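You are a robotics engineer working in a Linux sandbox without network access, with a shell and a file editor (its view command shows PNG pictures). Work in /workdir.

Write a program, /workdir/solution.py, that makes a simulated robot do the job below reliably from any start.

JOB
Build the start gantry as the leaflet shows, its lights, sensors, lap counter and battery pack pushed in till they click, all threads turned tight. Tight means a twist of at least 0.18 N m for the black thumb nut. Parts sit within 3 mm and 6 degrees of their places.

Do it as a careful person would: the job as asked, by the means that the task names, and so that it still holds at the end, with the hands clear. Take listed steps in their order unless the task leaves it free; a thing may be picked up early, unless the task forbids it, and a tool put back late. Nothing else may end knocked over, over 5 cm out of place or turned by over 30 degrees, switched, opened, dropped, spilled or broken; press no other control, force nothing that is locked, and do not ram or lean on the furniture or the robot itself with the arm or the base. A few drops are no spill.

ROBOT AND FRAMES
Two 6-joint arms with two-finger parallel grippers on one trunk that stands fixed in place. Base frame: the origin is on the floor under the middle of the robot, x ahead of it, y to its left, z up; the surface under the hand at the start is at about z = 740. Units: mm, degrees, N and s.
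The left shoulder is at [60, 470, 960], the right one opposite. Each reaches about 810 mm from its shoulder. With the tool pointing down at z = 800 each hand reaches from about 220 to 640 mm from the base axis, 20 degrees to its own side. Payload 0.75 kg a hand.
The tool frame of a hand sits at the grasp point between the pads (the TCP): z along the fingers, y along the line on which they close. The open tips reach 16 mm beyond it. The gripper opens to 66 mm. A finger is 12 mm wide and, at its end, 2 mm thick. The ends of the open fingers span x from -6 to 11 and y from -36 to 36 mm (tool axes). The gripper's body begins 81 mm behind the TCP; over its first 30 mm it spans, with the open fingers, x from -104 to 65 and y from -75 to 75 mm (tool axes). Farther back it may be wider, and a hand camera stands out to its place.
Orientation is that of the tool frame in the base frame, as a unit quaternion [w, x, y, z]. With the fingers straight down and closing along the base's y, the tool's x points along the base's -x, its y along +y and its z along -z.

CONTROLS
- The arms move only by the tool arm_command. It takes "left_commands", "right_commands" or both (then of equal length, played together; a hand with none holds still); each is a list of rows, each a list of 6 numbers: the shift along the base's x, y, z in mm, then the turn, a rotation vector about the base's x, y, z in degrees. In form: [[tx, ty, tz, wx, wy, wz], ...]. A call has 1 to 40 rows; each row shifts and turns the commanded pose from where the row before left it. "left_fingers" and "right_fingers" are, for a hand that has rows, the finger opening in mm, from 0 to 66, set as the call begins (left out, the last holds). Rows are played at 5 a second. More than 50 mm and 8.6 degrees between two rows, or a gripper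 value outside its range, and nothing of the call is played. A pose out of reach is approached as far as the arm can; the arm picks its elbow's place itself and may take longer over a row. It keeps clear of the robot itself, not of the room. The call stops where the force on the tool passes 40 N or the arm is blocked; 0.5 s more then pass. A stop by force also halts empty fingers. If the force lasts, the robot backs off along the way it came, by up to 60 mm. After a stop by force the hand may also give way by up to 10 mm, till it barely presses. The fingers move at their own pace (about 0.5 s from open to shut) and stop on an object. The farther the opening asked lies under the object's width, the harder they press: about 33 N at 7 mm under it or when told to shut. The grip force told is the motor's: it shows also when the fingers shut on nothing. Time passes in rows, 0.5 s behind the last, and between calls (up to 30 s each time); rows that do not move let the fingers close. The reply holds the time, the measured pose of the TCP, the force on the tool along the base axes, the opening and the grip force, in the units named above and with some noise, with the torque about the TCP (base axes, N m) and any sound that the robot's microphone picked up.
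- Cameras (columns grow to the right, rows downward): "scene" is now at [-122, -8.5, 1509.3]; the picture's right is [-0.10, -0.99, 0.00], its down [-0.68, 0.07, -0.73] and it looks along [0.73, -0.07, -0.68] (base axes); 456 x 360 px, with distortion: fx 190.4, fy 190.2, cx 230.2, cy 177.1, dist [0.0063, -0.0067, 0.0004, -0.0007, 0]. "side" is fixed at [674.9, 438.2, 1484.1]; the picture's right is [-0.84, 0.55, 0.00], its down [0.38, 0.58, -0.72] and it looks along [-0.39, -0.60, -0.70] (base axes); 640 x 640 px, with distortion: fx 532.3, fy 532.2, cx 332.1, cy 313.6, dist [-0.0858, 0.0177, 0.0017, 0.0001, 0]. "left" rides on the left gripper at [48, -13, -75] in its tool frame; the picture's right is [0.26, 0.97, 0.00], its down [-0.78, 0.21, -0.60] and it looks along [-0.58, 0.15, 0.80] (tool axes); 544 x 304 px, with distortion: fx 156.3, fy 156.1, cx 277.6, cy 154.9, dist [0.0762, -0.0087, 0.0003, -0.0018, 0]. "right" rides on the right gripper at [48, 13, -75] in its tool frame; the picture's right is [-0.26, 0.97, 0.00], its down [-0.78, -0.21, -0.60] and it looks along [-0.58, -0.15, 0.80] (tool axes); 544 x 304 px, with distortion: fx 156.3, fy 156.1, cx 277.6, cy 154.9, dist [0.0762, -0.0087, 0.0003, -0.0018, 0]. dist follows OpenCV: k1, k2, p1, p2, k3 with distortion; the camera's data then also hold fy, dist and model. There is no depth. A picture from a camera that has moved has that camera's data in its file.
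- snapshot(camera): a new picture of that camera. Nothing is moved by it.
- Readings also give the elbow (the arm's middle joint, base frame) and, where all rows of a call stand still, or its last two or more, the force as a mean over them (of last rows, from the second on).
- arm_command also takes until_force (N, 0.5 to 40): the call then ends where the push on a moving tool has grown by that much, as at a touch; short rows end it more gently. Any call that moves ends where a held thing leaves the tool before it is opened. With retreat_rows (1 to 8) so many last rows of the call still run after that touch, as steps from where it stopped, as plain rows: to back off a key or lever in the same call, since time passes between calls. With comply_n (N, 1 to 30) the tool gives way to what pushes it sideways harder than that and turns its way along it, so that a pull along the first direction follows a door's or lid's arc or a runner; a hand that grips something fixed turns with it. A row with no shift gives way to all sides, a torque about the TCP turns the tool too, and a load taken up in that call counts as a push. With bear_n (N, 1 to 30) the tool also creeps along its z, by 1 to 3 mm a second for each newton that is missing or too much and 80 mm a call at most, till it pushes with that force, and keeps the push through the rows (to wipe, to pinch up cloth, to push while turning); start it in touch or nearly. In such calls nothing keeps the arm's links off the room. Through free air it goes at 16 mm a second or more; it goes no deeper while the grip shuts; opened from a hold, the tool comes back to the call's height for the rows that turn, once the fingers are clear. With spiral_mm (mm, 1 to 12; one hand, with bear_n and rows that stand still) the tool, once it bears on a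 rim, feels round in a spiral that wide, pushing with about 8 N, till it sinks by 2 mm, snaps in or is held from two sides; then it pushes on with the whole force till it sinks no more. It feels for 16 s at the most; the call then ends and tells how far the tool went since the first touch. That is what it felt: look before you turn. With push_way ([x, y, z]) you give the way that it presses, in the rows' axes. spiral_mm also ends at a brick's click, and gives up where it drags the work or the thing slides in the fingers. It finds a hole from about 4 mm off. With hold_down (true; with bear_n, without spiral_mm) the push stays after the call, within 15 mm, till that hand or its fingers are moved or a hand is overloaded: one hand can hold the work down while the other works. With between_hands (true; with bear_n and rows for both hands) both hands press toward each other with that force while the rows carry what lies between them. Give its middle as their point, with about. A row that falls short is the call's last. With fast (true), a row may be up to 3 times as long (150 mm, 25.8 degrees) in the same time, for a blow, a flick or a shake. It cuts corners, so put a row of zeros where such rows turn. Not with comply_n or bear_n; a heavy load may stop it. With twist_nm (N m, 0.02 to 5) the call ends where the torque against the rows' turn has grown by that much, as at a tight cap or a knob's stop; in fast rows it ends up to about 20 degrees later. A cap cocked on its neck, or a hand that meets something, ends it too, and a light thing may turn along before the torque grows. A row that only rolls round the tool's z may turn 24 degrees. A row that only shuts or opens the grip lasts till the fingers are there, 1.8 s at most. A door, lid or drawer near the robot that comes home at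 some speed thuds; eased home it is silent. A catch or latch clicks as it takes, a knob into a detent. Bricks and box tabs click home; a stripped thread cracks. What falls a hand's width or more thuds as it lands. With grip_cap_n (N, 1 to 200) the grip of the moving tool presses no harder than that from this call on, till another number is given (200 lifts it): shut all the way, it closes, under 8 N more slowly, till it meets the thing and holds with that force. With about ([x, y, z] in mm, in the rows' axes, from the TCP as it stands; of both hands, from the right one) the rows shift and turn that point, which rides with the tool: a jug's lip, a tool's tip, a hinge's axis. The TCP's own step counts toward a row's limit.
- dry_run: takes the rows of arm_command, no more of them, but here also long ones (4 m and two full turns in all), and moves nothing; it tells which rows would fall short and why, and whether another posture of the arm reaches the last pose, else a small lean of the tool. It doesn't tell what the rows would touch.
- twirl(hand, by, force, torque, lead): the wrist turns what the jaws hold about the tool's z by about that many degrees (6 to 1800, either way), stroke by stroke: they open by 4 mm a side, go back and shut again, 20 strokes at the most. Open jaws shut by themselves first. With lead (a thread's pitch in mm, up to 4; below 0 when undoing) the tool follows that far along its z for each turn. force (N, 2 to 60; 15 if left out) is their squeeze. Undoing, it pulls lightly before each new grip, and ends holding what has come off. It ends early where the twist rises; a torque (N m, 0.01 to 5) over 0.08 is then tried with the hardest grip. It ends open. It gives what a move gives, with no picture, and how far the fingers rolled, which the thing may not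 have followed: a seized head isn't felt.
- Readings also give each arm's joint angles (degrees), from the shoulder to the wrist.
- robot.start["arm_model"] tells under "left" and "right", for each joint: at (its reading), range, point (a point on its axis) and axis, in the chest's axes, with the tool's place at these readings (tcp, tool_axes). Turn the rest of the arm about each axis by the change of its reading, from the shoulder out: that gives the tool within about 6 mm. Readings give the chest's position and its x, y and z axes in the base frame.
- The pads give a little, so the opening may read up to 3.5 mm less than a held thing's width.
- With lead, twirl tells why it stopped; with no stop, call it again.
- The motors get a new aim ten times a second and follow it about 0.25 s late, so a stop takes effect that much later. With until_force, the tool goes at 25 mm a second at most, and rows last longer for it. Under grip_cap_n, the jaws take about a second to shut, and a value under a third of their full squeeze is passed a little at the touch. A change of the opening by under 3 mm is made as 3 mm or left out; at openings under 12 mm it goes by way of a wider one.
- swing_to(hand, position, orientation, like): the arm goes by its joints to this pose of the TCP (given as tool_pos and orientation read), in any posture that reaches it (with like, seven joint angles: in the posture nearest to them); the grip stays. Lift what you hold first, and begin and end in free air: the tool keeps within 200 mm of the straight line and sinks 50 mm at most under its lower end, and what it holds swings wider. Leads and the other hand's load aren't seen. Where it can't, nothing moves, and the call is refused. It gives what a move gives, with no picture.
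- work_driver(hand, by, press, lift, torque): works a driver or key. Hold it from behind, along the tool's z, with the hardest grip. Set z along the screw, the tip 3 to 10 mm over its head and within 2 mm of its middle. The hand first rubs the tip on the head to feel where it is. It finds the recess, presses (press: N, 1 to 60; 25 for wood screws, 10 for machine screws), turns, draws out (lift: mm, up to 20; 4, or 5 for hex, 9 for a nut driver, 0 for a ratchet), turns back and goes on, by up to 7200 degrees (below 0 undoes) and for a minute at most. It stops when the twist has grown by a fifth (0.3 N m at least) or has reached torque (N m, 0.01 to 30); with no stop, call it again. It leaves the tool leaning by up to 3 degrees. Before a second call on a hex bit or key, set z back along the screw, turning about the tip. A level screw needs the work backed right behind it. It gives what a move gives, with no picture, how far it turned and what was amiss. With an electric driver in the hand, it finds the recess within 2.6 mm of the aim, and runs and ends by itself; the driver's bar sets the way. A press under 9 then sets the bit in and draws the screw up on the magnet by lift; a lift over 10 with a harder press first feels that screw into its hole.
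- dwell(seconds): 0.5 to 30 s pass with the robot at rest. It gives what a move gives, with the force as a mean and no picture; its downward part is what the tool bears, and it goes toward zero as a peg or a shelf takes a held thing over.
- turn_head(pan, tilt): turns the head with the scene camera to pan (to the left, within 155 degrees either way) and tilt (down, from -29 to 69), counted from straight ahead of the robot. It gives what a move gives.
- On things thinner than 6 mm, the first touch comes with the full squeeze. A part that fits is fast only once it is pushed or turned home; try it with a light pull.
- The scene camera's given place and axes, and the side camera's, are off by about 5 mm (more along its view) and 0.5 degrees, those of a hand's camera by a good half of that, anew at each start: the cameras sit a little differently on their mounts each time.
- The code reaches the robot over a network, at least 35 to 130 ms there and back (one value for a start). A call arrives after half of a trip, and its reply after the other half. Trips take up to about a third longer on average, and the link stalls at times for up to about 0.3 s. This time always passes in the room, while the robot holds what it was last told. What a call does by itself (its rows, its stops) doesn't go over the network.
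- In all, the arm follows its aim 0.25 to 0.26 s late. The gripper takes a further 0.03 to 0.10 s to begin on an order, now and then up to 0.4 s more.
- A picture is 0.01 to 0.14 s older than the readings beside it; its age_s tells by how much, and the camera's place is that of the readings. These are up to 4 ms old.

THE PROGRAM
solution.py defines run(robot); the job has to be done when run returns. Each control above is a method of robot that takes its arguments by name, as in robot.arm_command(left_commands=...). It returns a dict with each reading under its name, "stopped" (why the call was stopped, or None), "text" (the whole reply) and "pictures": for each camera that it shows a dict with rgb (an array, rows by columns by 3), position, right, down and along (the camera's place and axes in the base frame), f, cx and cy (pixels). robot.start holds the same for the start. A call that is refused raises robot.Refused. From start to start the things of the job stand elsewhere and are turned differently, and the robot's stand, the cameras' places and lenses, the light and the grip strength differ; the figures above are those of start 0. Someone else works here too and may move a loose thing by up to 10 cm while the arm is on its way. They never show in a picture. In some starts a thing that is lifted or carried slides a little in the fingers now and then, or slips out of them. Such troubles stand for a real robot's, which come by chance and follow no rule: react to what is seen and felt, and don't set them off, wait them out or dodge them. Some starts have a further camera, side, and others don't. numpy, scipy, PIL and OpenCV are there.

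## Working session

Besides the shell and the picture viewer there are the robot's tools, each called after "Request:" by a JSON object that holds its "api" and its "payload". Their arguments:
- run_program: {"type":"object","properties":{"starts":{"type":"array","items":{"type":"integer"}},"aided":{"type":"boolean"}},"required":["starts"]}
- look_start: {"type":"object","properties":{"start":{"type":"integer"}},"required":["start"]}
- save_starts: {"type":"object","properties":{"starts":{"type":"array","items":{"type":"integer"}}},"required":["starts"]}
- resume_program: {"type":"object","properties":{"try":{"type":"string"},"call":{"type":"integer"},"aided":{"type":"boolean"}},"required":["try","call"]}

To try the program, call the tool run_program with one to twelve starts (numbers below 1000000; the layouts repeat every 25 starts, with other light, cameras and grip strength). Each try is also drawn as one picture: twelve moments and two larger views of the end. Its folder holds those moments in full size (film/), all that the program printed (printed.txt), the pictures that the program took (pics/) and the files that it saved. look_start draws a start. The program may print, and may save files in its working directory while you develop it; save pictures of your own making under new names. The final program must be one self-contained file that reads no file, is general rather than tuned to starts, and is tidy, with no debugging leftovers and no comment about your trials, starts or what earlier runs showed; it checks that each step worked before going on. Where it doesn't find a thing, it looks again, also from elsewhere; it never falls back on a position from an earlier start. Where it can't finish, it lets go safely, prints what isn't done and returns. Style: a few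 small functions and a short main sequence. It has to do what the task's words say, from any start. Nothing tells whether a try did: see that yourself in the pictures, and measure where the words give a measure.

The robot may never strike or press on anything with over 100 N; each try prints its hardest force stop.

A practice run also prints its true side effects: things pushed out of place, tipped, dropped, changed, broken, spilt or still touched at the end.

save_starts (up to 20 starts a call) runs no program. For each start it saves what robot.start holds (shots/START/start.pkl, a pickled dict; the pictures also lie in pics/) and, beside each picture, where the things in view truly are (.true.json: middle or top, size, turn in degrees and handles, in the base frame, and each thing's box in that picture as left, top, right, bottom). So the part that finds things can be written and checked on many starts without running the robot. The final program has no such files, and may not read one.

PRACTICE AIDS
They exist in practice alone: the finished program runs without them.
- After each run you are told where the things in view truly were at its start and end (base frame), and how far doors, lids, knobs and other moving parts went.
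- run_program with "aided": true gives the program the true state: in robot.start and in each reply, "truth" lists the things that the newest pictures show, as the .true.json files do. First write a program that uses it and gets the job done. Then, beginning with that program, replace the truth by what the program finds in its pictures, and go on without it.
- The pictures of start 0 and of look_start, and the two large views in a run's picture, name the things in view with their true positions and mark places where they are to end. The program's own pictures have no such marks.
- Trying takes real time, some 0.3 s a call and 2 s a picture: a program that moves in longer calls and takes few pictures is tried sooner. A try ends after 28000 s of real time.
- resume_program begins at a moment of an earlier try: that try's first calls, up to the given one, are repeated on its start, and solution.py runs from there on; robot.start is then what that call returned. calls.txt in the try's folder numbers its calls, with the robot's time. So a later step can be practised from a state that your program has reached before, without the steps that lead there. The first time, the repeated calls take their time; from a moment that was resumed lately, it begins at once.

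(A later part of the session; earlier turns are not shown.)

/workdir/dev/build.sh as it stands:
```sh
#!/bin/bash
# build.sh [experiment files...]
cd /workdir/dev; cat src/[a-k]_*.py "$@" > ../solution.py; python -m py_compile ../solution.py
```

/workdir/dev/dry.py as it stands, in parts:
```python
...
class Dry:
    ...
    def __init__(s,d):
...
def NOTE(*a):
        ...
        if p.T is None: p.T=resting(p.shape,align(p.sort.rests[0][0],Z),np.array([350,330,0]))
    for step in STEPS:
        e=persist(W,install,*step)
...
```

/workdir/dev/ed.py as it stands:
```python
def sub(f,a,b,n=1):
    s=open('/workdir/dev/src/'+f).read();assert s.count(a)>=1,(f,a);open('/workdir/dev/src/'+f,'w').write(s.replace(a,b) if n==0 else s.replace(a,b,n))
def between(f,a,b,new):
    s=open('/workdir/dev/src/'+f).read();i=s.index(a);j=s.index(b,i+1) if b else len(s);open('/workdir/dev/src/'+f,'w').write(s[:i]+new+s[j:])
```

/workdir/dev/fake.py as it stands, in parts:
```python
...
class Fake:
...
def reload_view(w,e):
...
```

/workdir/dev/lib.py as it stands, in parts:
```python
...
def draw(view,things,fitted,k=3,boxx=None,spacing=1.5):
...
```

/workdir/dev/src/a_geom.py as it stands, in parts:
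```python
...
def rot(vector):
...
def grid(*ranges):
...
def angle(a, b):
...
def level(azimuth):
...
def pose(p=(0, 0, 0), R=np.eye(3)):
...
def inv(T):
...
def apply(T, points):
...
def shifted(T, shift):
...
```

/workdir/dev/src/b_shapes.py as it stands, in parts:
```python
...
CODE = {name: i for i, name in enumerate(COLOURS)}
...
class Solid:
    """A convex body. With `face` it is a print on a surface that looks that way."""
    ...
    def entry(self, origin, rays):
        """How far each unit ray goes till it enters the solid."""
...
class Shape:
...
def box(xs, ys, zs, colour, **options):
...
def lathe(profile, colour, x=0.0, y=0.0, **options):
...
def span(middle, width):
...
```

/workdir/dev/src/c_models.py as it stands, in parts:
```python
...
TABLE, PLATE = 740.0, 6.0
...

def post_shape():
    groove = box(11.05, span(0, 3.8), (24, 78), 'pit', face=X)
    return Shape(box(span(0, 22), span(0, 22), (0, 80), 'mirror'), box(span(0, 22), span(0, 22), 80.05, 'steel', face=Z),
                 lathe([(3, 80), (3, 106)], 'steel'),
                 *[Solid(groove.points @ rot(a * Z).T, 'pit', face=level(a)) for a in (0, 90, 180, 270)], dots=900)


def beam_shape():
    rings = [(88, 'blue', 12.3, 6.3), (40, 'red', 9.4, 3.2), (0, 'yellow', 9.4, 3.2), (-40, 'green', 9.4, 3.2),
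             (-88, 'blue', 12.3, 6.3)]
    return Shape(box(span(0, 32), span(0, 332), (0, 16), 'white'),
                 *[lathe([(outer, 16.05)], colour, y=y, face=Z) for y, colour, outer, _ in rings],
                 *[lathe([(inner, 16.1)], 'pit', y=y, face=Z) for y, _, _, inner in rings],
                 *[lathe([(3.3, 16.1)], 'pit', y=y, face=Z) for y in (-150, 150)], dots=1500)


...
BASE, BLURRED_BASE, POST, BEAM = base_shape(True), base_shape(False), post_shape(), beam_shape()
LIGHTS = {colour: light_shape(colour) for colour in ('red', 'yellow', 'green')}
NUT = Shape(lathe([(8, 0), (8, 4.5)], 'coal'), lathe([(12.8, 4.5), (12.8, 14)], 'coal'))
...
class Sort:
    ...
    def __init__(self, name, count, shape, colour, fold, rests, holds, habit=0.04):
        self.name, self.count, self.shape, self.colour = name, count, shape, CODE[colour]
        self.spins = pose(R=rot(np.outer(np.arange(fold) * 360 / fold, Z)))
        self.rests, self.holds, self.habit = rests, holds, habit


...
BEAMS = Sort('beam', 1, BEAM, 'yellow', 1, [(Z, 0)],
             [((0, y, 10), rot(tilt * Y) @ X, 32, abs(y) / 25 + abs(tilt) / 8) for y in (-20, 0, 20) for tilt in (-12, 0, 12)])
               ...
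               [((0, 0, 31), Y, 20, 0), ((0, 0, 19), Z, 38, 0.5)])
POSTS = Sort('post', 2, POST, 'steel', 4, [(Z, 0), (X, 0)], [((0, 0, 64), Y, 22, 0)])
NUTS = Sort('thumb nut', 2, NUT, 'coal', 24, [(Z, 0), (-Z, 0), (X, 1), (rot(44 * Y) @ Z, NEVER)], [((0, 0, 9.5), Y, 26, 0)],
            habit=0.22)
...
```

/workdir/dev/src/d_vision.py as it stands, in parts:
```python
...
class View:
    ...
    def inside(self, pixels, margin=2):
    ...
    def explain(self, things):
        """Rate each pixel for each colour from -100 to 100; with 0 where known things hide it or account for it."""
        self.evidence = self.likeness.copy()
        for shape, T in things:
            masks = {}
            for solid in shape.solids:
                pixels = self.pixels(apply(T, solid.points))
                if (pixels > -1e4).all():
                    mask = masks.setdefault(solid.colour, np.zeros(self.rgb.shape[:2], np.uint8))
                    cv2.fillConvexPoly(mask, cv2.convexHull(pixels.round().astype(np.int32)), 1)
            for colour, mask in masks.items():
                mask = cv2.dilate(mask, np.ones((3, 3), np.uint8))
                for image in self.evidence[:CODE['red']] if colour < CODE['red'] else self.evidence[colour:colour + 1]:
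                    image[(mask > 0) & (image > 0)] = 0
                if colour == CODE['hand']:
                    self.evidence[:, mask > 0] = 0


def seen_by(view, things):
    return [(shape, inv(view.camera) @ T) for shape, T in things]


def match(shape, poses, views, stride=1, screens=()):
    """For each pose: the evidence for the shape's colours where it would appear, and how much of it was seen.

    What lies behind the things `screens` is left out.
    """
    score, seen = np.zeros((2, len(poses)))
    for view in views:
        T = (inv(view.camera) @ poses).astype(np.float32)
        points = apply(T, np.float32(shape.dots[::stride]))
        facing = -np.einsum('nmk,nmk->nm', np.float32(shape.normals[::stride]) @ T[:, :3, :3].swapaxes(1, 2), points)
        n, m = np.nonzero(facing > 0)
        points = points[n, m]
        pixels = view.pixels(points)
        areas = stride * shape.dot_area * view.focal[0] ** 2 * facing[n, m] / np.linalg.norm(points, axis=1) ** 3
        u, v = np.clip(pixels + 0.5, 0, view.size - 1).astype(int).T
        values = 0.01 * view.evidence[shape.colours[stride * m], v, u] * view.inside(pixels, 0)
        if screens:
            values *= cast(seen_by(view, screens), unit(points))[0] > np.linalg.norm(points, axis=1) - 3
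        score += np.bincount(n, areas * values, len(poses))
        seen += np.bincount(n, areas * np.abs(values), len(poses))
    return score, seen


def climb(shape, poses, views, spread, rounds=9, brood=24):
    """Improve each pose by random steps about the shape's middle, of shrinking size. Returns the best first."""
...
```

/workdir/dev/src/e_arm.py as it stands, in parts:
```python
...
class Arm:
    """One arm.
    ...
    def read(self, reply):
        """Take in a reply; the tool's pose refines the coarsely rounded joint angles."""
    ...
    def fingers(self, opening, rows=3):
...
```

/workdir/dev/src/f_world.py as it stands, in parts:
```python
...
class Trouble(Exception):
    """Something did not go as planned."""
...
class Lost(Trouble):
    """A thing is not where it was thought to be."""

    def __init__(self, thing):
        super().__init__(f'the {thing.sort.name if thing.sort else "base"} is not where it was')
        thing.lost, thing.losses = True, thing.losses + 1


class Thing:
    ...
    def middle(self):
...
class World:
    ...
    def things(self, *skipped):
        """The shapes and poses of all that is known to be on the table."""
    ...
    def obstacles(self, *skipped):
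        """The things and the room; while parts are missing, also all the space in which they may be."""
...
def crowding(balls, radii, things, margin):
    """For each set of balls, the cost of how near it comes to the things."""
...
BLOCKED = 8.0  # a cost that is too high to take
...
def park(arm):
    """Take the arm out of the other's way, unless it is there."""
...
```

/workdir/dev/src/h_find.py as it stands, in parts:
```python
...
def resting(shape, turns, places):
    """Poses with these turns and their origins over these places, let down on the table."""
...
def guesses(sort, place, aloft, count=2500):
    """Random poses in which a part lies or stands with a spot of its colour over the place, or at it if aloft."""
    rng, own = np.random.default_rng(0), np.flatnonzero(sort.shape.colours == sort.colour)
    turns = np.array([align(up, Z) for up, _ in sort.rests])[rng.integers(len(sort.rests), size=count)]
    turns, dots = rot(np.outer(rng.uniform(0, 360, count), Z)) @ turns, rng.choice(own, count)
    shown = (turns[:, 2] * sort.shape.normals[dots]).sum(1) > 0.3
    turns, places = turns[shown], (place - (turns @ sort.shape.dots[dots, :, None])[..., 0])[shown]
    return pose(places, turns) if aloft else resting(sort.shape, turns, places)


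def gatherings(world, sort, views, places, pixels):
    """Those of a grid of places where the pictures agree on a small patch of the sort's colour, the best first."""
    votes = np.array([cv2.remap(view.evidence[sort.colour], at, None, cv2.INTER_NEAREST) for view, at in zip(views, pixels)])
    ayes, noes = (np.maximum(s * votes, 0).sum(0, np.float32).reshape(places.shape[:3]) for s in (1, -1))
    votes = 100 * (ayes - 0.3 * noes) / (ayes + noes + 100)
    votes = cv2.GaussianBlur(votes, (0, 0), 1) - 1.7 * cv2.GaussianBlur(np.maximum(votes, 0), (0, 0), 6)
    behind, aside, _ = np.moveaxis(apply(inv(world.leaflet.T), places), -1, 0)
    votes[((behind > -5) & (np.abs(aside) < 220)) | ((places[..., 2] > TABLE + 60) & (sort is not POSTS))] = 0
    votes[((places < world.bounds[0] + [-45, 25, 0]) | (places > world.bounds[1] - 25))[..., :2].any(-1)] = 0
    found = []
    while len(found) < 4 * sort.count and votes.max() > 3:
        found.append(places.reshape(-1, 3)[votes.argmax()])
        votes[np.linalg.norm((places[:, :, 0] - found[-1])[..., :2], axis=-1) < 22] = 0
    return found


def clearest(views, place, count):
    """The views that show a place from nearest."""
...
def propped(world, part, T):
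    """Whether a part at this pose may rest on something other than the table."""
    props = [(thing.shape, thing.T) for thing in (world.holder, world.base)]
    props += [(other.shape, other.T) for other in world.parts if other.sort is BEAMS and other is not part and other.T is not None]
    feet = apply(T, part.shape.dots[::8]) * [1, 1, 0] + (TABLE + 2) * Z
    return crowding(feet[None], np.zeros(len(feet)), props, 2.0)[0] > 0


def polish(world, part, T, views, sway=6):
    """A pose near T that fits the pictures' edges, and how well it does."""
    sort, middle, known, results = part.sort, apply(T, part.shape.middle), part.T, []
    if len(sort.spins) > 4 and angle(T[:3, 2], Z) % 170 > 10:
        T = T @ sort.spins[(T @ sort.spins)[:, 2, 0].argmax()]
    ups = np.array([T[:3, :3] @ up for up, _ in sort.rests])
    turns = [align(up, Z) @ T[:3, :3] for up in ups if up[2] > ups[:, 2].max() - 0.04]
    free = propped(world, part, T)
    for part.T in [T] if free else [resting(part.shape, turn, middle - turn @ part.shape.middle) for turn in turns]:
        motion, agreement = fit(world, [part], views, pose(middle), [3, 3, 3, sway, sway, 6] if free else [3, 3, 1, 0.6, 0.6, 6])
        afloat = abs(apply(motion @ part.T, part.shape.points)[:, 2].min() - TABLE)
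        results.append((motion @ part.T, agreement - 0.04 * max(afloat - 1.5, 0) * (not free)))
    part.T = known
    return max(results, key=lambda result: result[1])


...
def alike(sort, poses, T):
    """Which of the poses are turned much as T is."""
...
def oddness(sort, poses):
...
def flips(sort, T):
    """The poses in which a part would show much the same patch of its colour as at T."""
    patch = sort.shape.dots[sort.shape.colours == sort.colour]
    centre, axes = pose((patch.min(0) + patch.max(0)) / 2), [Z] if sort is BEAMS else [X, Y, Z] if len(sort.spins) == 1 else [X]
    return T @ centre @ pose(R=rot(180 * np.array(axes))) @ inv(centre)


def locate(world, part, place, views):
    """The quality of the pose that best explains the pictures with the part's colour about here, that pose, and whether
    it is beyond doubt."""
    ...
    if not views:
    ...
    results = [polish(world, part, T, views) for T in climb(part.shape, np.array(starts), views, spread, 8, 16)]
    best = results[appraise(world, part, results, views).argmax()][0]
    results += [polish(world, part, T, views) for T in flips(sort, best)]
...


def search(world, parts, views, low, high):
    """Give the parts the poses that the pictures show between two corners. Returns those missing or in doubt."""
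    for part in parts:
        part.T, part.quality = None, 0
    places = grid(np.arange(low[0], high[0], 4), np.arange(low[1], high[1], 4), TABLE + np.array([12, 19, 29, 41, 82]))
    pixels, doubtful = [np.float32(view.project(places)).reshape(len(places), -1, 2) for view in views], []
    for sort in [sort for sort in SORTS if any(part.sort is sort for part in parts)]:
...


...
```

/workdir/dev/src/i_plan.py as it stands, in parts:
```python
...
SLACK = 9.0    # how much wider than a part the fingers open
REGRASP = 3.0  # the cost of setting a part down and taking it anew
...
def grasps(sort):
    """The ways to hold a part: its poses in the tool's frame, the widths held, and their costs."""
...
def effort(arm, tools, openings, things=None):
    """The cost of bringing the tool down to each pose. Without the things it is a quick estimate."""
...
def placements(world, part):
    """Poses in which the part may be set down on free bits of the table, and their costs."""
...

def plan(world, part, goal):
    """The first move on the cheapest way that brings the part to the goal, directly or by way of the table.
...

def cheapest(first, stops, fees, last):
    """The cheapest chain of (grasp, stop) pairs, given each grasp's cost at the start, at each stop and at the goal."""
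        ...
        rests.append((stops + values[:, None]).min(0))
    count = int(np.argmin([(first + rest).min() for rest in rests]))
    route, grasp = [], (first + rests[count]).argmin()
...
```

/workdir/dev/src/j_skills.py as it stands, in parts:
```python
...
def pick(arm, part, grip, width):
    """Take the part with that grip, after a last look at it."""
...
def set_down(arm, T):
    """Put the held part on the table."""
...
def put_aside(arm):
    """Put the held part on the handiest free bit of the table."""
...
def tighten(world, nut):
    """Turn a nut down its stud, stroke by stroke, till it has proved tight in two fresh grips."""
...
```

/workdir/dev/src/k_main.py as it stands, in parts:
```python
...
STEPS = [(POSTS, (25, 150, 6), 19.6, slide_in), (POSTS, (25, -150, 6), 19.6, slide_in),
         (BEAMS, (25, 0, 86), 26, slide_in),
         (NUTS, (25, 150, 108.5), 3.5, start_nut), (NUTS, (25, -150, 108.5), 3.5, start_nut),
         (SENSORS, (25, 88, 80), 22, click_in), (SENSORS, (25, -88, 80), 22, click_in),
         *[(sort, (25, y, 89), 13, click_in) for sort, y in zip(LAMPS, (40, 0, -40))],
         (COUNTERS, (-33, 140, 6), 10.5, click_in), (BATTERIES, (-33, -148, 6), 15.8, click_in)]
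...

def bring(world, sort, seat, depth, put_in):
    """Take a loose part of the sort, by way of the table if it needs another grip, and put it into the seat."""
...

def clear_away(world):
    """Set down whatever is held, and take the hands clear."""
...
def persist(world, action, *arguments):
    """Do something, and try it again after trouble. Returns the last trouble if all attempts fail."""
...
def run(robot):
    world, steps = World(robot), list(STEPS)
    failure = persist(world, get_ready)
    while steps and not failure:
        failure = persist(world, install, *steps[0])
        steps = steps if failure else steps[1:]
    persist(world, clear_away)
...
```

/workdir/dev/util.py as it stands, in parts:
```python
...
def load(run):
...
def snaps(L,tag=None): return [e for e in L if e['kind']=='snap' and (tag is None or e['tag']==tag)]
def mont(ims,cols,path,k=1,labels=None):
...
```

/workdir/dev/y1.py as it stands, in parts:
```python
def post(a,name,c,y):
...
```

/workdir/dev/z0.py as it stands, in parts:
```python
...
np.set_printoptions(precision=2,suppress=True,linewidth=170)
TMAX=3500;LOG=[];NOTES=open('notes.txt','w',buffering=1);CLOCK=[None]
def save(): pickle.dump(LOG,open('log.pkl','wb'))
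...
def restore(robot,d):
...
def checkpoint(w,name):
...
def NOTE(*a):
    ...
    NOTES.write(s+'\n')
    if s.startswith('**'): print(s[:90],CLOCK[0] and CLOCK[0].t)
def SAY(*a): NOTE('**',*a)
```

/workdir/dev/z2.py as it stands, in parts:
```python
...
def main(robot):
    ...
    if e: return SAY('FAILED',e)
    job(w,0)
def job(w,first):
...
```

```bash
cd /workdir/dev; cat > /tmp/e.py <<'E'
exec(open('/workdir/dev/ed.py').read())
sub('d_vision.py','''                mask = cv2.dilate(mask, np.ones((3, 3), np.uint8))
''','''                mask = cv2.dilate(mask, np.ones((3, 3), np.uint8))
                if colour == CODE['plate']:
                    mask &= self.likeness[colour] > -50
''')
sub('c_models.py','''        self.rests, self.holds, self.habit = rests, holds, habit
''','''        self.patch = np.flatnonzero(np.isin(shape.colours, [self.colour, CODE['mirror']]))
        self.rests, self.holds, self.habit = rests, holds, habit
''')
sub('c_models.py',"[((0, 0, 64), Y, 22, 0)])","[((0, 0, 64), Y, 22, 0), ((0, 0, 42), Y, 22, 4), ((0, 0, 16), Y, 22, 4)])")
sub('h_find.py','''    rng, own = np.random.default_rng(0), np.flatnonzero(sort.shape.colours == sort.colour)
''','''    rng = np.random.default_rng(0)
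''')
sub('h_find.py','rng.choice(own, count)','rng.choice(sort.patch, count)')
sub('h_find.py','''    patch = sort.shape.dots[sort.shape.colours == sort.colour]
    centre, axes = pose((patch.min(0) + patch.max(0)) / 2), [Z] if sort is BEAMS else [X, Y, Z] if len(sort.spins) == 1 else [X]
''','''    centre = pose(np.percentile(sort.shape.dots[sort.patch], [10, 90], axis=0).mean(0))
    axes = [Z] if sort is BEAMS else [X, Y, Z] if len(sort.spins) == 1 else [X]
''')
between('h_find.py','''    props = [(thing.shape, thing.T) for thing in (world.holder''','def polish','''    feet = apply(T, part.shape.dots[::8]) * [1, 1, 0] + (TABLE + 2) * Z
    return crowding(feet[None], np.zeros(len(feet)), world.things(part), 2.0)[0] > 0


''')
between('h_find.py','def locate(','''    best = results[appraise''','''def candidates(sort, place, views, aloft):
    """A few unlike poses, on the table or aloft, that put the part's colours where the pictures show them; the best first."""
    poses, starts = guesses(sort, place, aloft), []
    scores = match(sort.shape, poses, views, 3)[0]
    scores -= 2 * scores.max() * oddness(sort, poses)
    while len(starts) < 5 and np.isfinite(scores.max()):
        starts.append(poses[scores.argmax()])
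        scores[alike(sort, poses, starts[-1])] = -np.inf
    return list(climb(sort.shape, np.array(starts), views, [4, 4, 4, 10, 10, 10] if aloft else [4, 4, 0, 0, 0, 8], 8, 16))


def locate(world, part, place, views):
    """The quality of the pose that best explains the pictures with the part's colour about here, that pose, and whether
    it is beyond doubt."""
    sort, views = part.sort, clearest(views, place, 4)
    if not views:
        return 0, None, False
    poses = candidates(sort, place, views, False)
    if propped(world, part, poses[0]):
        poses += candidates(sort, place, views, True)
    results = [polish(world, part, T, views) for T in poses]
''')
sub('h_find.py','''def gatherings(world, sort, views, places, pixels):
    """Those of a grid of places where the pictures agree on a small patch of the sort's colour, the best first."""
''','''def gatherings(world, sort, views, places, pixels, top):
    """Those of a grid of places, up to that height, where the pictures agree on a small patch of the sort's colour."""
''')
sub('h_find.py',"((places[..., 2] > TABLE + 60) & (sort is not POSTS))","(places[..., 2] > TABLE + top)")
sub('h_find.py','''    places = grid(np.arange(low[0], high[0], 4), np.arange(low[1], high[1], 4), TABLE + np.array([12, 19, 29, 41, 82]))
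''','''    fallen = any(part.losses for part in parts)
    heights = TABLE + np.array([12, 19, 29, 41, 82] + [57, 112] * fallen)
    places = grid(np.arange(low[0], high[0], 4), np.arange(low[1], high[1], 4), heights)
''')
sub('h_find.py',"gatherings(world, sort, views, places, pixels):\n            if","gatherings(world, sort, views, places, pixels, 120 if fallen or sort is POSTS else 60):\n            if")
E
python3 /tmp/e.py; cat > refind.py <<'E'
"""refind.py RUN first last : searches again for the lost part in these snaps"""
exec(open("fake.py").read())
import sys
run=sys.argv[1];a,b=map(int,sys.argv[2:4]);S=snaps(load(run));n=int(run.split('start')[1])
w=restore(Fake(n%25),S[a]['state']);w.room=w.room[:3];name=sys.argv[4]
T=[x for x in S[a]['truth'] if name in x['name']];print([(x['centre'],x['tilt']) for x in T])
part=[p for p in w.parts if name in p.sort.name and p.seat is None][int(sys.argv[5]) if len(sys.argv)>5 else 0];part.losses=1;near=part.middle
V=[reload_view(w,e) for e in S[a:b+1]];t=time.process_time()
search(w,[part],V,near-150,near+150);print('cpu',time.process_time()-t,part.quality,None if part.T is None else (part.middle,angle(part.T[:3,2],Z),part.T[:3,2]))
ims=[]
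for v in V[:4]:
    sc=seen_by(v,[(part.shape,part.T)]*(part.T is not None)+w.things(part))+v.fingers
    im=draw(v,sc,[0]*(part.T is not None),1.6);ev=cv2.resize(cv2.cvtColor(np.uint8(v.evidence[part.sort.colour].astype(int)+127),cv2.COLOR_GRAY2RGB),im.shape[1::-1]);ims+=[im,ev]
mont(ims,2,'../v/a.png')
E
python3 refind.py 027_start184 35 37 post | cut -c1-200;python3 refind.py 027_start184 68 70 post| cut -c1-200; python3 refind.py 027_start193 35 37 post| cut -c1-200
```

```text
[([205.0, -62.0, 751.0], 90), ([460.0, 85.0, 799.0], 0)]
    locate post 3 [0.9, 0.8, 0.3, 0.2, 0.2, 0.7] [0.8, 0.2, 0.2, 0.7]
  found post [(0.88, 1, 208, -57, 752)]
cpu 1.694002427 0.8826711902644502 (array([207.65, -56.75, 751.77]), 89.97044528614367, array([0.92, 0.39, 0.  ]))
[([500.0, -210.0, 780.0], 113), ([460.0, 85.0, 799.0], 0)]
    locate post 3 [0.2, 0.2, 0.3, 0.2, 0.4, 0.8, 0.4, 0.5, 0.3, 0.4, 0.5] [0.2, 0.2, 0.3, 0.2, 0.4, 0.4, 0.5, 0.3, 0.4, 0.5]
  found post [(0.85, 0, 487, -211, 758)]
cpu 3.9787104850000006 0.8490742349296604 (array([ 487.3 , -210.55,  758.23]), 19.92640797432925, array([-0.34, -0.04,  0.94]))
[([389.0, -201.0, 773.0], 90), ([460.0, 85.0, 799.0], 0)]
    locate post 3 [0.2, 0.2, 0.1, 0.1, 0.1, 0.6, 0.2, 0.2, 0.2, 0.2, 0.4] [0.2, 0.1, 0.1, 0.1, 0.2, 0.2, 0.2, 0.2, 0.4]
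    locate post 3 [0.2, 0.1, 0.0, -0.0, 0.1, 0.4, 0.4, 0.3, 0.1, 0.1, 0.5] [0.2, 0.1, 0.0, -0.0, 0.1, 0.4, 0.4, 0.3, 0.1, 0.1]
    locate post 1 [0.3, -0.0, -0.0, -0.0, -0.0, -0.0] [-0.0, -0.0, -0.0, -0.0, -0.0]
    locate post 2 [0.1, 0.3, 0.1, 0.0, 0.0, 0.4, 0.4, 0.3, 0.4, 0.1, 0.5] [0.1, 0.3, 0.1, 0.0, 0.0, 0.4, 0.3, 0.4]
    locate post 1 [0.3, 0.2, -0.1, -0.0, 0.1, 0.3, 0.3, 0.3, 0.2, 0.2, 0.3] [0.3, 0.2, -0.1, -0.0, 0.1, 0.3, 0.3, 0.2, 0.2, 0.3]
    locate post 3 [0.2, -0.0, 0.0, 0.2, 0.0, 0.1, 0.4, 0.2, 0.1, 0.2, 0.2] [0.2, -0.0, 0.0, 0.2, 0.0, 0.1, 0.2, 0.1, 0.2, 0.2]
    locate post 2 [0.1, 0.2, 0.1, 0.1, -0.1, 0.2, 0.2, 0.2, 0.1, -0.0, 0.1] [0.2, 0.1, 0.1, -0.1, 0.2, 0.2, 0.1, -0.0, 0.1]
    locate post 1 [0.4, 0.3, 0.2, 0.1, 0.1, 0.3, 0.4, 0.4, 0.4, 0.4, 0.2] [0.3, 0.2, 0.1, 0.1, 0.3, 0.4, 0.4, 0.4, 0.2]
  found post [(0.59, 0, 434, -201, 756), (0.45, 0, 380, -202, 773), (0.34, 0, 599, -196, 793), (0.48, 0, 544, -391, 853), (0.33, 0, 423, -278, 829), (0.4, 0, 428, -166, 732), (0.22, 0, 541, -383, 837)
cpu 21.218601790999998 0.5925753386338592 (array([ 434.14, -201.17,  756.23]), 1.2167918823196757, array([ 0.01, -0.02,  1.  ]))
```

View /workdir/v/a.png

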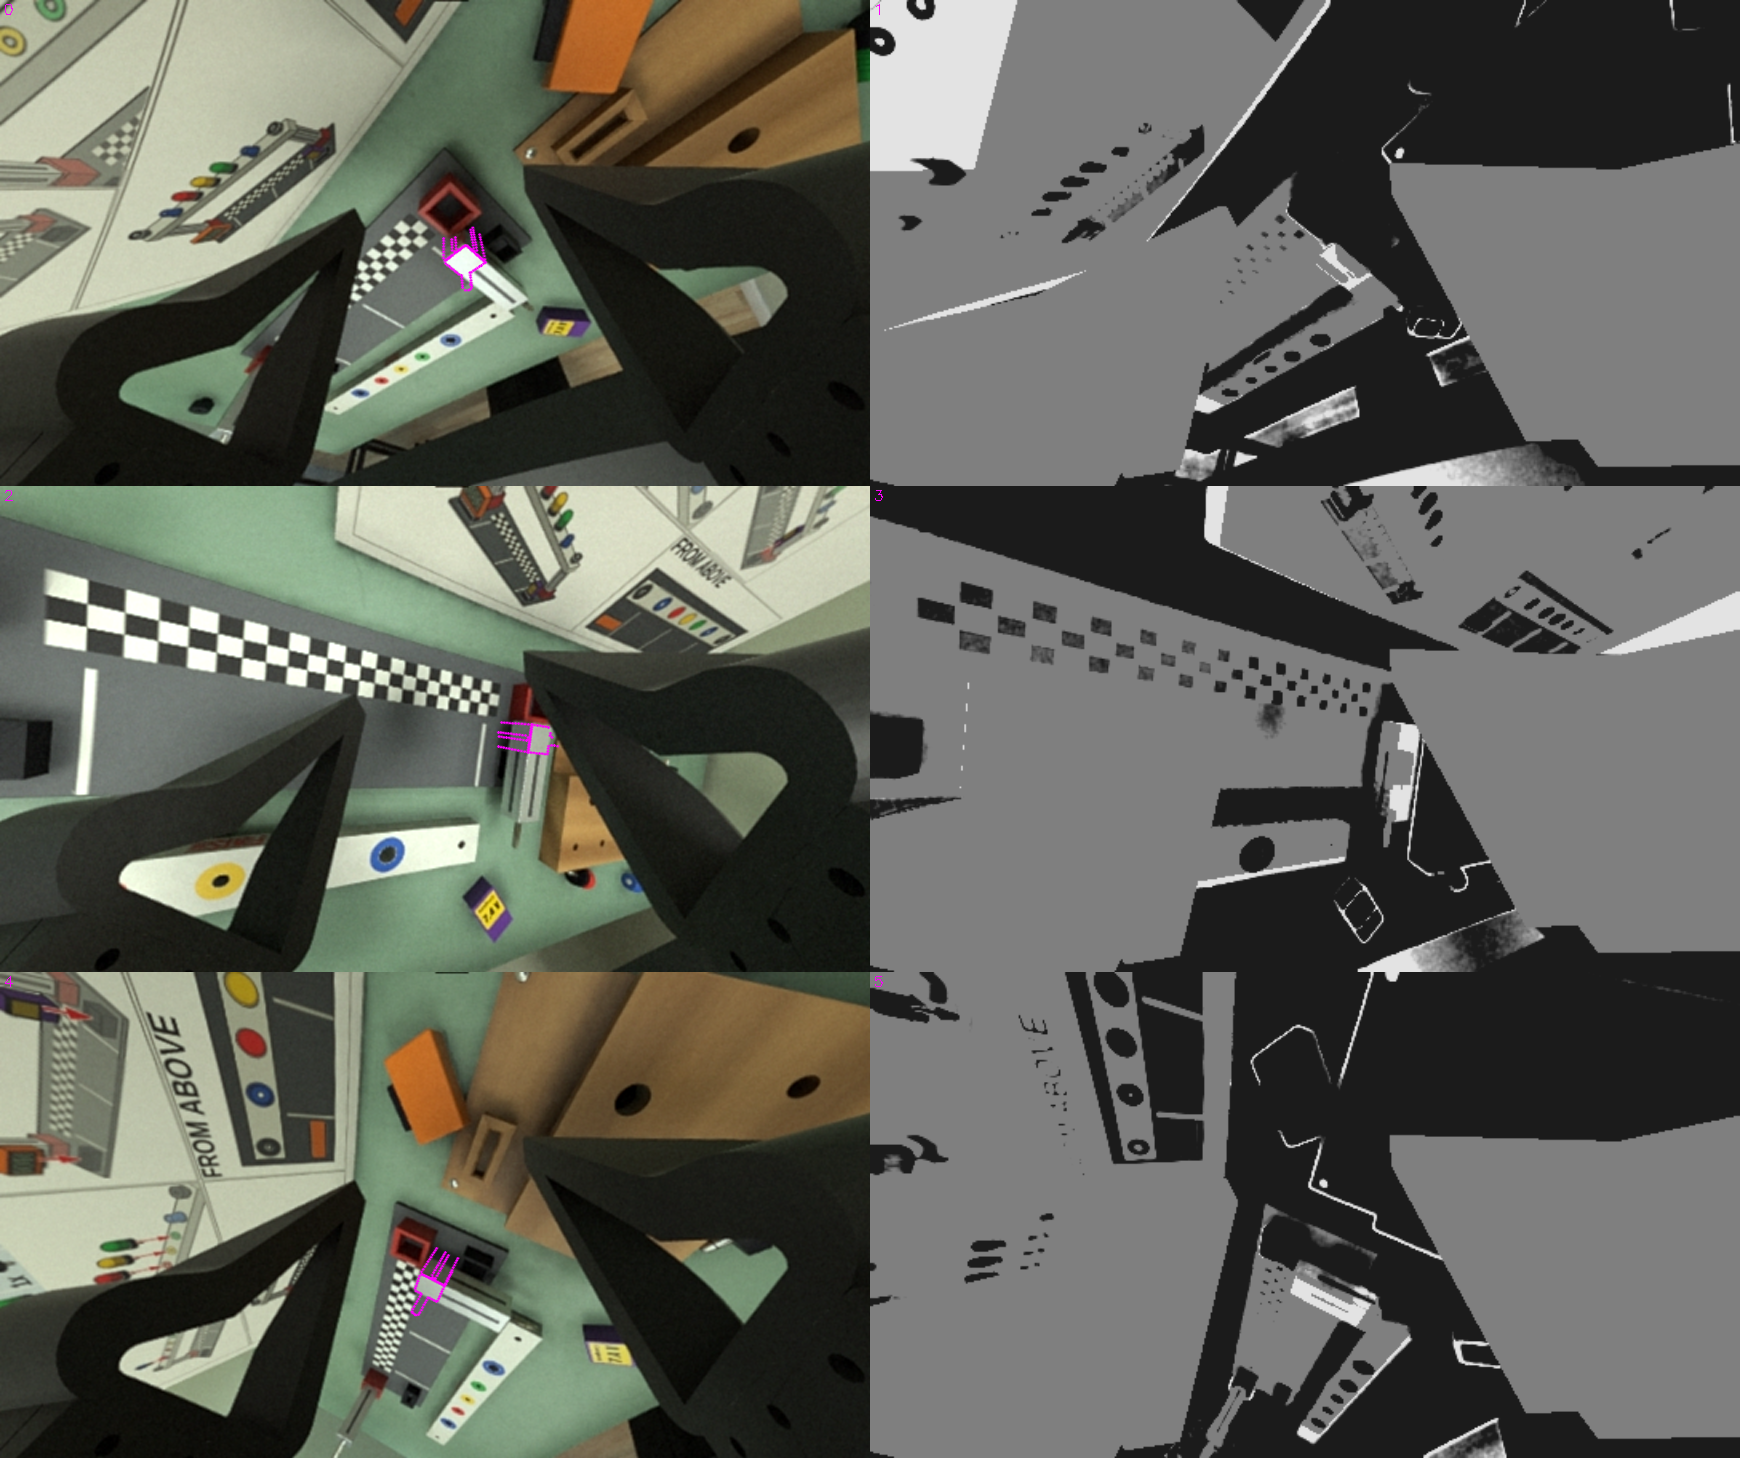

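```bash
cd /workdir/dev; cat > /tmp/e.py <<'E'
exec(open('/workdir/dev/ed.py').read())
between('c_models.py','def post_shape():','def beam_shape','''def post_shape(*upper):
    """A post. Its sides mirror the table, or the light ceiling where one, given by its azimuth, is the upper."""
    groove, side = box(11.05, span(0, 3.8), (24, 78), 'pit', face=X), box(11.025, span(0, 22), (0, 80), 'steel', face=X)
    return Shape(box(span(0, 22), span(0, 22), (0, 80), 'mirror'), box(span(0, 22), span(0, 22), 80.05, 'steel', face=Z),
                 lathe([(3, 80), (3, 106)], 'steel'),
                 *[Solid(side.points @ rot(a * Z).T, 'steel', face=level(a)) for a in upper],
                 *[Solid(groove.points @ rot(a * Z).T, 'pit', face=level(a)) for a in range(0, 360, 90)], dots=900)


''')
sub('c_models.py','''LIGHTS = {colour''','''LYING_POSTS = [(level(a), post_shape(a)) for a in range(0, 360, 90)]
LIGHTS = {colour''')
sub('d_vision.py','''def seen_by(view, things):
    return [(shape, inv(view.camera) @ T) for shape, T in things]
''','''def seen_by(view, things):
    """The things as they look to the camera, with their poses in its frame."""
    def looks(shape, T):
        return next((lying for side, lying in LYING_POSTS if shape is POST and T[2, :3] @ side > 0.71), shape)

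    return [(looks(shape, T), inv(view.camera) @ T) for shape, T in things]
''')
sub('d_vision.py','''        values = 0.01 * view.evidence[shape.colours[stride * m], v, u] * view.inside(pixels, 0)
''','''        colours = shape.colours[stride * m]
        if shape is POST:
            colours[(colours == CODE['mirror']) & ((poses[n, 2, :3] * shape.normals[stride * m]).sum(1) > 0.71)] = CODE['steel']
        values = 0.01 * view.evidence[colours, v, u] * view.inside(pixels, 0)
''')
sub('h_find.py','''    return pose(places, turns) if aloft else resting(sort.shape, turns, places)
''','''    lowest = resting(sort.shape, turns, places)
    return shifted(lowest, np.outer(np.maximum(places[:, 2] - lowest[:, 2, 3], 0) * aloft, Z))
''')
sub('h_find.py','''        afloat = abs(apply(motion @ part.T, part.shape.points)[:, 2].min() - TABLE)
        results.append((motion @ part.T, agreement - 0.04 * max(afloat - 1.5, 0) * (not free)))
''','''        results.append((motion @ part.T, agreement - 0.04 * max(unrest(world, part, motion @ part.T) - 1.5, 0)))
''')
sub('h_find.py','''def polish(''','''def unrest(world, part, T):
    """How far a part at this pose is sunk into the table, or floats over it with nothing to bear it."""
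    height, dots = apply(T, part.shape.points)[:, 2].min() - TABLE, apply(T, part.shape.dots)
    borne = height > 0 and crowding(dots[None], np.zeros(len(dots)), world.things(part), 4.0)[0] > 0
    return 0 if borne else abs(min(height, 10))


def polish(''')
E
python3 /tmp/e.py; python3 refind.py 027_start184 35 37 post | cut -c1-200;python3 refind.py 027_start184 68 70 post| cut -c1-200; python3 refind.py 027_start193 35 37 post| cut -c1-200
```

```text
[([205.0, -62.0, 751.0], 90), ([460.0, 85.0, 799.0], 0)]
    locate post 3 [1.0, 0.8, 0.8, 0.2, 0.1, 0.8] [0.8, 0.8, 0.2, 0.1, 0.8]
  found post [(1.01, 1, 204, -58, 752)]
cpu 2.243886061 1.0109397289542628 (array([203.77, -58.33, 751.72]), 89.7020983836051, array([-0.92, -0.39,  0.01]))
[([500.0, -210.0, 780.0], 113), ([460.0, 85.0, 799.0], 0)]
    locate post 3 [0.4, 0.4, 0.3, 0.0, 0.2, 0.5, 0.5, 0.6, 0.3, -0.0, 0.5] [0.4, 0.3, 0.0, 0.2, 0.5, 0.5, 0.3, -0.0, 0.5]
    locate post 3 [0.4, 0.1, 0.1, 0.3, 0.2, 0.4, 0.4, 0.2, 0.2, 0.2, 0.3] [0.1, 0.1, 0.3, 0.2, 0.4, 0.2, 0.2, 0.2, 0.3]
    locate post 2 [0.4, 0.2, -0.1, -0.1, 0.0, -0.1, 0.1, -0.2, -0.1, -0.1, 0.5] [0.4, 0.2, -0.1, -0.1, -0.1, 0.1, -0.2, -0.1, -0.1]
    locate post 2 [-0.0, 0.1, -0.0, -0.0, -0.0, -0.0] [-0.0, -0.0, -0.0, -0.0, -0.0]
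    locate post 3 [0.4, 0.3, 0.3, 0.2, 0.1, 0.2] [0.3, 0.3, 0.2, 0.1, 0.2]
    locate post 2 [-0.1, -0.2, -0.2, -0.1, -0.4, -0.4, -0.3, -0.3, -0.6, -0.6, -0.1] [-0.1, -0.2, -0.2, -0.4, -0.4, -0.3, -0.3, -0.6, -0.1]
    locate post 3 [0.4, 0.2, 0.1, 0.1, 0.2, 0.6, 0.2, 0.1, 0.3, 0.1, 0.6] [0.4, 0.2, 0.1, 0.6, 0.2, 0.3]
    locate post 2 [0.2, -0.1, -0.0, 0.1, -0.2, 0.1, -0.2, -0.1, -0.2, -0.5, -0.6] [-0.1, -0.0, 0.1, -0.2, 0.1, -0.2, -0.1, -0.5, -0.6]
  found post [(0.59, 0, 520, -209, 783), (0.43, 0, 501, -236, 793), (0.48, 0, 526, -182, 756), (0.07, 0, 566, -298, 792), (0.36, 0, 505, -231, 792), (-0.05, 0, 290, -280, 751), (0.63, 0, 506, -208, 77
cpu 23.028424064 0.6320732889741305 (array([ 506.34, -207.58,  776.05]), 94.31924548488935, array([-0.98, -0.19, -0.08]))
[([389.0, -201.0, 773.0], 90), ([460.0, 85.0, 799.0], 0)]
    locate post 3 [-0.0, -0.0, 0.0, 0.1, 0.2, 1.0, 0.8, -0.2, 0.2, 0.2, 0.8] [-0.0, -0.0, 0.0, 0.1, 0.8, -0.2, 0.2, 0.2, 0.8]
  found post [(1.02, 0, 393, -202, 773)]
cpu 5.157252734 1.0220133418526387 (array([ 393.  , -201.72,  772.52]), 89.92380043429006, array([-1.,  0.,  0.]))
```

```bash
cd /workdir/dev; cat > /tmp/e.py <<'E'
exec(open('/workdir/dev/ed.py').read())
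between('i_plan.py','def plan(world, part, goal):','def cheapest','''def grasp_costs(world, sort, T, ways, things=None):
    """The cost of each of the ways to hold a part at that pose, for one arm after the other."""
    grips, widths, wear = ways
    tools = (T @ sort.spins)[:, None] @ inv(grips)
    return np.concatenate([effort(arm, tools, widths + SLACK, things).min(0) + wear / 2 for arm in world.arms])


def plan(world, part, goal, coming=()):
    """The first move on the cheapest way that brings the part to the goal, directly or by way of the table. With things
    `coming`, the way has to lead over a place that they will leave within reach.

    Returns the whole cost, the arm, the grip, the width held, and where to set the part down (None for the goal).
    """
    sort, things = part.sort, world.obstacles(part)
    grips, widths, wear = grasps(sort)
    carrier = [arm for arm in world.arms if arm.held]
    for arm in carrier:
        grips, widths, wear = np.vstack([grips, arm.grip[None]]), np.r_[widths, arm.width + 1], np.r_[wear, 0]

    def rate(T, things=None):
        return grasp_costs(world, sort, T, (grips, widths, wear), things)

    last = rate(goal, things)
    if carrier:
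        first = np.full(len(last), np.inf)
        first[(world.arms.index(carrier[0]) + 1) * len(grips) - 1] = 0
    else:
        first = rate(part.T, things)
    cost, grasp, target = (first + last).min(), (first + last).argmin(), None
    if coming or cost > first.min() + last.min() + REGRASP + 2 or min(first[grasp], last[grasp]) < last[grasp] > BLOCKED:
        poses, fees = placements(world, part)
        stops, exact = np.array([rate(T) for T in poses]), set()
        while True:
            route, cost = cheapest(first, stops, fees, last, int(bool(coming)))
            unsure = {stop for _, stop in route[:-1]} - exact
            if not unsure or np.isinf(cost):
                break
            for stop in unsure:
                stops[stop] = rate(poses[stop], things + list(coming))
            exact |= unsure
        grasp, target = route[0][0], poses[route[0][1]] if route[1:] else None
    return cost, world.arms[grasp // len(grips)], grips[grasp % len(grips)], widths[grasp % len(grips)], target


''')
sub('i_plan.py','def cheapest(first, stops, fees, last):','def cheapest(first, stops, fees, last, fewest):')
sub('i_plan.py',"count = int(np.argmin([(first + rest).min() for rest in rests]))","count = fewest + int(np.argmin([(first + rest).min() for rest in rests[fewest:]]))")
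between('k_main.py','def bring(','def clear_away','''def next_move(world, parts, seat, coming=()):
    """Make the next move that brings the handiest of the parts toward the seat. Returns the arm once it holds one, ready."""
    carriers = [arm for arm in world.arms if arm.held]
    if carriers and carriers[0].held not in parts:
        return put_aside(carriers[0])
    parts = [arm.held for arm in carriers] or parts
    plans = [plan(world, part, world.base.T @ seat, coming) for part in parts]
    best = int(np.argmin([entry[0] for entry in plans]))
    cost, arm, grip, width, stop = plans[best]
    NOTE('plan', parts[0].sort.name, cost, arm.name, width, None if stop is None else stop[:3, 3])
    if cost > 4 * BLOCKED and carriers:
        put_aside(carriers[0])
    elif cost > 4 * BLOCKED:
        raise Lost(parts[best], 'is out of reach')
    elif not carriers:
        pick(arm, parts[best], grip, width)
    elif stop is not None:
        set_down(arm, stop)
    else:
        return arm


def make_way(world):
    """Bring forward the loose parts that the gantry is going to put out of reach."""
    gantry = [(sort.shape, world.base.T @ pose(place)) for sort, place, *_ in STEPS]
    for part in [part for part in world.parts if part.sort not in (POSTS, BEAMS)]:
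        seat = next(pose(place) for sort, place, *_ in STEPS if sort is part.sort)
        now, later = (grasp_costs(world, part.sort, part.T, grasps(part.sort), world.obstacles(part) + coming).min()
                      for coming in ([], gantry))
        if any(arm.held is part for arm in world.arms) or later > BLOCKED > now:
            next_move(world, [part], seat, gantry)
            while any(arm.held for arm in world.arms):
                next_move(world, [part], seat, gantry)


def install(world, sort, place, depth, put_in):
    """Do one step of the leaflet, as far as that is still to do."""
    parts = [part for part in world.parts if part.sort is sort]
    for _ in range(10):
        seated = [part for part in parts if part.seat is not None and part.seat[1, 3] * place[1] >= 0]
        if seated:
            return tighten(world, seated[0]) if sort is NUTS else None
        arm = next_move(world, [part for part in parts if part.seat is None], pose(place))
        if arm:
            put_in(arm, pose(place), depth)
    raise Trouble(f'there is no way to bring the {sort.name} to its place')


''')
sub('k_main.py','''    failure = persist(world, get_ready)
''','''    failure = persist(world, get_ready)
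    if not failure:
        persist(world, make_way)
''')
sub('f_world.py','''    def __init__(self, thing):
        super().__init__(f'the {thing.sort.name if thing.sort else "base"} is not where it was')
''','''    def __init__(self, thing, state='is not where it was'):
        super().__init__(f'the {thing.sort.name if thing.sort else "base"} {state}')
''')
E
python3 /tmp/e.py; sed -i "s/^    for step in STEPS:/    persist(W,make_way);print()\n    for step in STEPS:/" dry.py; (python3 dry.py 027_start186 > /tmp/a.txt 2>&1 & python3 dry.py 026_start166 > /tmp/b.txt 2>&1; wait); cat /tmp/a.txt /tmp/b.txt | cut -c1-330
```

```text
p 12.1 [248, 33, 750]; pick lane sensor right lean 18.3; p 6.9 [248, 33, 750]; 
p 0.3 None; pick post left lean 14.8; p 0.2 None; 
p 1.6 None; pick post right lean 15.1; p 0.6 None; 
p 1.0 None; pick beam right lean 1.4; p 0.2 None; 
p 1.0 None; pick thumb nut left lean 15.0; p 0.1 None;   first stroke 9; tighten left 10.0 20; 
p 5.7 [298, -53, 740]; pick thumb nut left lean 15.0; p 3.5 [298, -53, 740]; p 1.2 None; pick thumb nut right lean 0.0; p 0.2 None;   first stroke 38; tighten right 0.0 38; 
p 3.6 None; pick lane sensor right lean 30.0; p 1.3 None; 
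p 3.6 None; pick lane sensor right lean 29.9; p 1.3 None; 
p 9.0 [301, -128, 753]; pick red light right lean 18.8; p 6.9 [301, -128, 753]; p 3.1 None; pick red light right lean 19.0; p 1.9 None; 
p 3.8 None; pick yellow light right lean 33.9; p 2.5 None; 
p 3.7 None; pick green light right lean 33.7; p 2.6 None; 
p 15.8 [270, -21, 749]; pick lap counter right lean 16.6; p 13.7 [298, -25, 749]; p 10.1 [298, 115, 740]; pick lap counter left lean 45.0; p 7.1 [298, 115, 740]; p 1.0 None; pick lap counter left lean 0.0; p 0.8 None; 
p 8.3 [310, -5, 740]; pick battery pack right lean 30.0; p 6.7 [310, -5, 740]; p 0.5 None; pick battery pack right lean 0.0; p 0.2 None; 
027_start186 t 1669 calls 782 cpu 117
p 10.8 [265, 6, 740]; pick lap counter right lean 43.9; p 6.7 [265, 6, 740]; 
p 0.3 None; pick post left lean 13.7; p 0.2 None; 
p 3.6 [265, -78, 740]; pick post left lean 15.0; p 3.5 [265, -78, 740]; p 0.3 None; pick post right lean 15.0; p 0.1 None; 
p 1.4 None; pick beam right lean 15.2; p 0.1 None; 
p 1.2 None; pick thumb nut left lean 0.1; p 0.3 None;   first stroke 38; tighten left 0.0 38; 
p 6.0 [337, -30, 740]; pick thumb nut left lean 30.0; p 4.1 [337, -30, 740]; p 1.2 None; pick thumb nut right lean 0.0; p 0.2 None;   first stroke 38; tighten right 0.0 38; 
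p 6.0 None; pick lane sensor right lean 33.1; p 1.3 None; 
p 9.2 [330, -516, 750]; pick lane sensor right lean 0.0; p 7.2 [330, -516, 750]; p 3.6 None; pick lane sensor right lean 30.0; p 1.3 None; 
p 3.0 None; pick red light right lean 33.7; p 1.2 None; 
p 3.1 None; pick yellow light right lean 31.9; p 1.2 None; 
p 0.4 None; pick green light right lean 13.1; p 0.3 None; 
p 0.5 None; pick lap counter left lean 0.0; p 0.3 None; 
p 8.4 [284, -97, 749]; pick battery pack right lean 15.2; p 7.1 [284, -97, 749]; p 3.9 None; pick battery pack right lean 45.0; p 0.8 None; 
026_start166 t 1534 calls 703 cpu 99
```

```bash
cd /workdir/dev; cat > keys.py <<'E'
import glob,pickle,os
K={}
for r in sorted(glob.glob('/workdir/runs/0*_start*')):
    if int(r.split('/')[-1][:3])<24 or not os.path.exists(r+'/state_0.pkl'): continue
    sc=[e for e in pickle.load(open(r+'/log.pkl','rb')) if e['kind']=='scene']
    if sc: K[(round(sc[0]['pic']['f'],1),round(sc[0]['pic']['cx'],1),round(sc[0]['pic']['cy'],1))]=r
pickle.dump(K,open('keys.pkl','wb'));print(len(K))
E
python3 keys.py; cat > z4.py <<'E'

import sys
class Skip(Exception): pass
RNG=[None];DROPS={};SEED=1
def tighten(world,nut): pass
_follow=Arm.follow
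def _dropping(a,path,**o):
    if a.held and sys._getframe(1).f_code.co_name=='travel' and DROPS.get(id(a.held),0)<1:
        P=apply(inv(a.world.base.T),apply(a.flaws.tools(path)@a.grip,a.held.shape.middle[None])[:,0])
        over=(np.abs(P[:,0])<75)&(np.abs(P[:,1])<195);wt=np.where(over,0.075,0.012)*(0.5 if a.held.sort is BEAMS else 1)
        hits=np.flatnonzero(RNG[0].random(len(path))<wt)
        if len(hits):
            DROPS[id(a.held)]=1;_follow(a,path[:hits[0]+1]);NOTE('** DROP',a.held.sort.name,P[hits[0]].round())
            a.fingers(min(a.width+16,66),3);a.fingers(0,5);return
    _follow(a,path,**o)
Arm.follow=_dropping
_find2=find
def find(world,parts,near=None):
    k=sum(e['kind']=='snap' for e in LOG)
    try: _find2(world,parts,near)
    except Trouble as e:
        if 'not found' in str(e): NOTE('** MISSING snaps',k,sum(e['kind']=='snap' for e in LOG)-1);raise Skip(str(e))
        raise
    T=world.robot.truth or [];T=T if isinstance(T,list) else T['things']
    for p in parts:
        C=[x for x in T if p.sort.name.split()[0] in x['name'] and p.sort.name.split()[-1] in x['name']]
        x=min(C,key=lambda x:np.linalg.norm(p.middle-x['centre'])) if C else None
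        NOTE('** refound',k,sum(e['kind']=='snap' for e in LOG)-k,p.quality,apply(inv(world.base.T),p.middle).round(),*([] if x is None else ['err %.0f'%np.linalg.norm(p.middle-x['centre']),'tilt %.0f/%d'%(angle(p.T[:3,2],Z),x['tilt'])]))
def main(robot):
    pic=robot.start['pictures']['scene'];key=tuple(round(pic[k],1) for k in('f','cx','cy'))
    w=restore(robot,pickle.load(open(pickle.load(open('/workdir/dev/keys.pkl','rb'))[key]+'/state_0.pkl','rb')))
    RNG[0]=np.random.default_rng(int(pic['f']*1000)+SEED)
    for a in w.arms: a.read(robot.start);a.aim=None
    for a in w.arms: park(a)
    persist(w,make_way);checkpoint(w,'0')
    for i,step in enumerate(STEPS):
        try: e=persist(w,install,*step)
        except Skip as s: e=str(s)
        if e:
            SAY('FAILED',i,e)
            if i<3: break
            for p in w.parts:
                if p.lost or p.T is None: p.T,p.lost=pose([900,600,740]),False
            persist(w,clear_away)
        checkpoint(w,str(i+1))
    persist(w,clear_away)
E
python3 - <<'E'
s=open('/workdir/dev/z2.py').read()
s=s.replace("    job(w,0)","    persist(w,make_way)\n    job(w,0)")
open('/workdir/dev/z2.py','w').write(s)
s=open('/workdir/dev/z0.py').read()
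s=s.replace("if s.startswith('**'): print(s[:90],CLOCK[0] and CLOCK[0].t)","if s.startswith('**') and not s.startswith(QUIET): print(s[:90],CLOCK[0] and CLOCK[0].t)").replace("TMAX=3500;","QUIET=('** zz',);TMAX=3500;")
open('/workdir/dev/z0.py','w').write(s)
E
echo "QUIET=('** TROUBLE','** not home','** DROP','** refound')" >> z4.py; ./build.sh z0.py z2.py z4.py
```

```text
35
```

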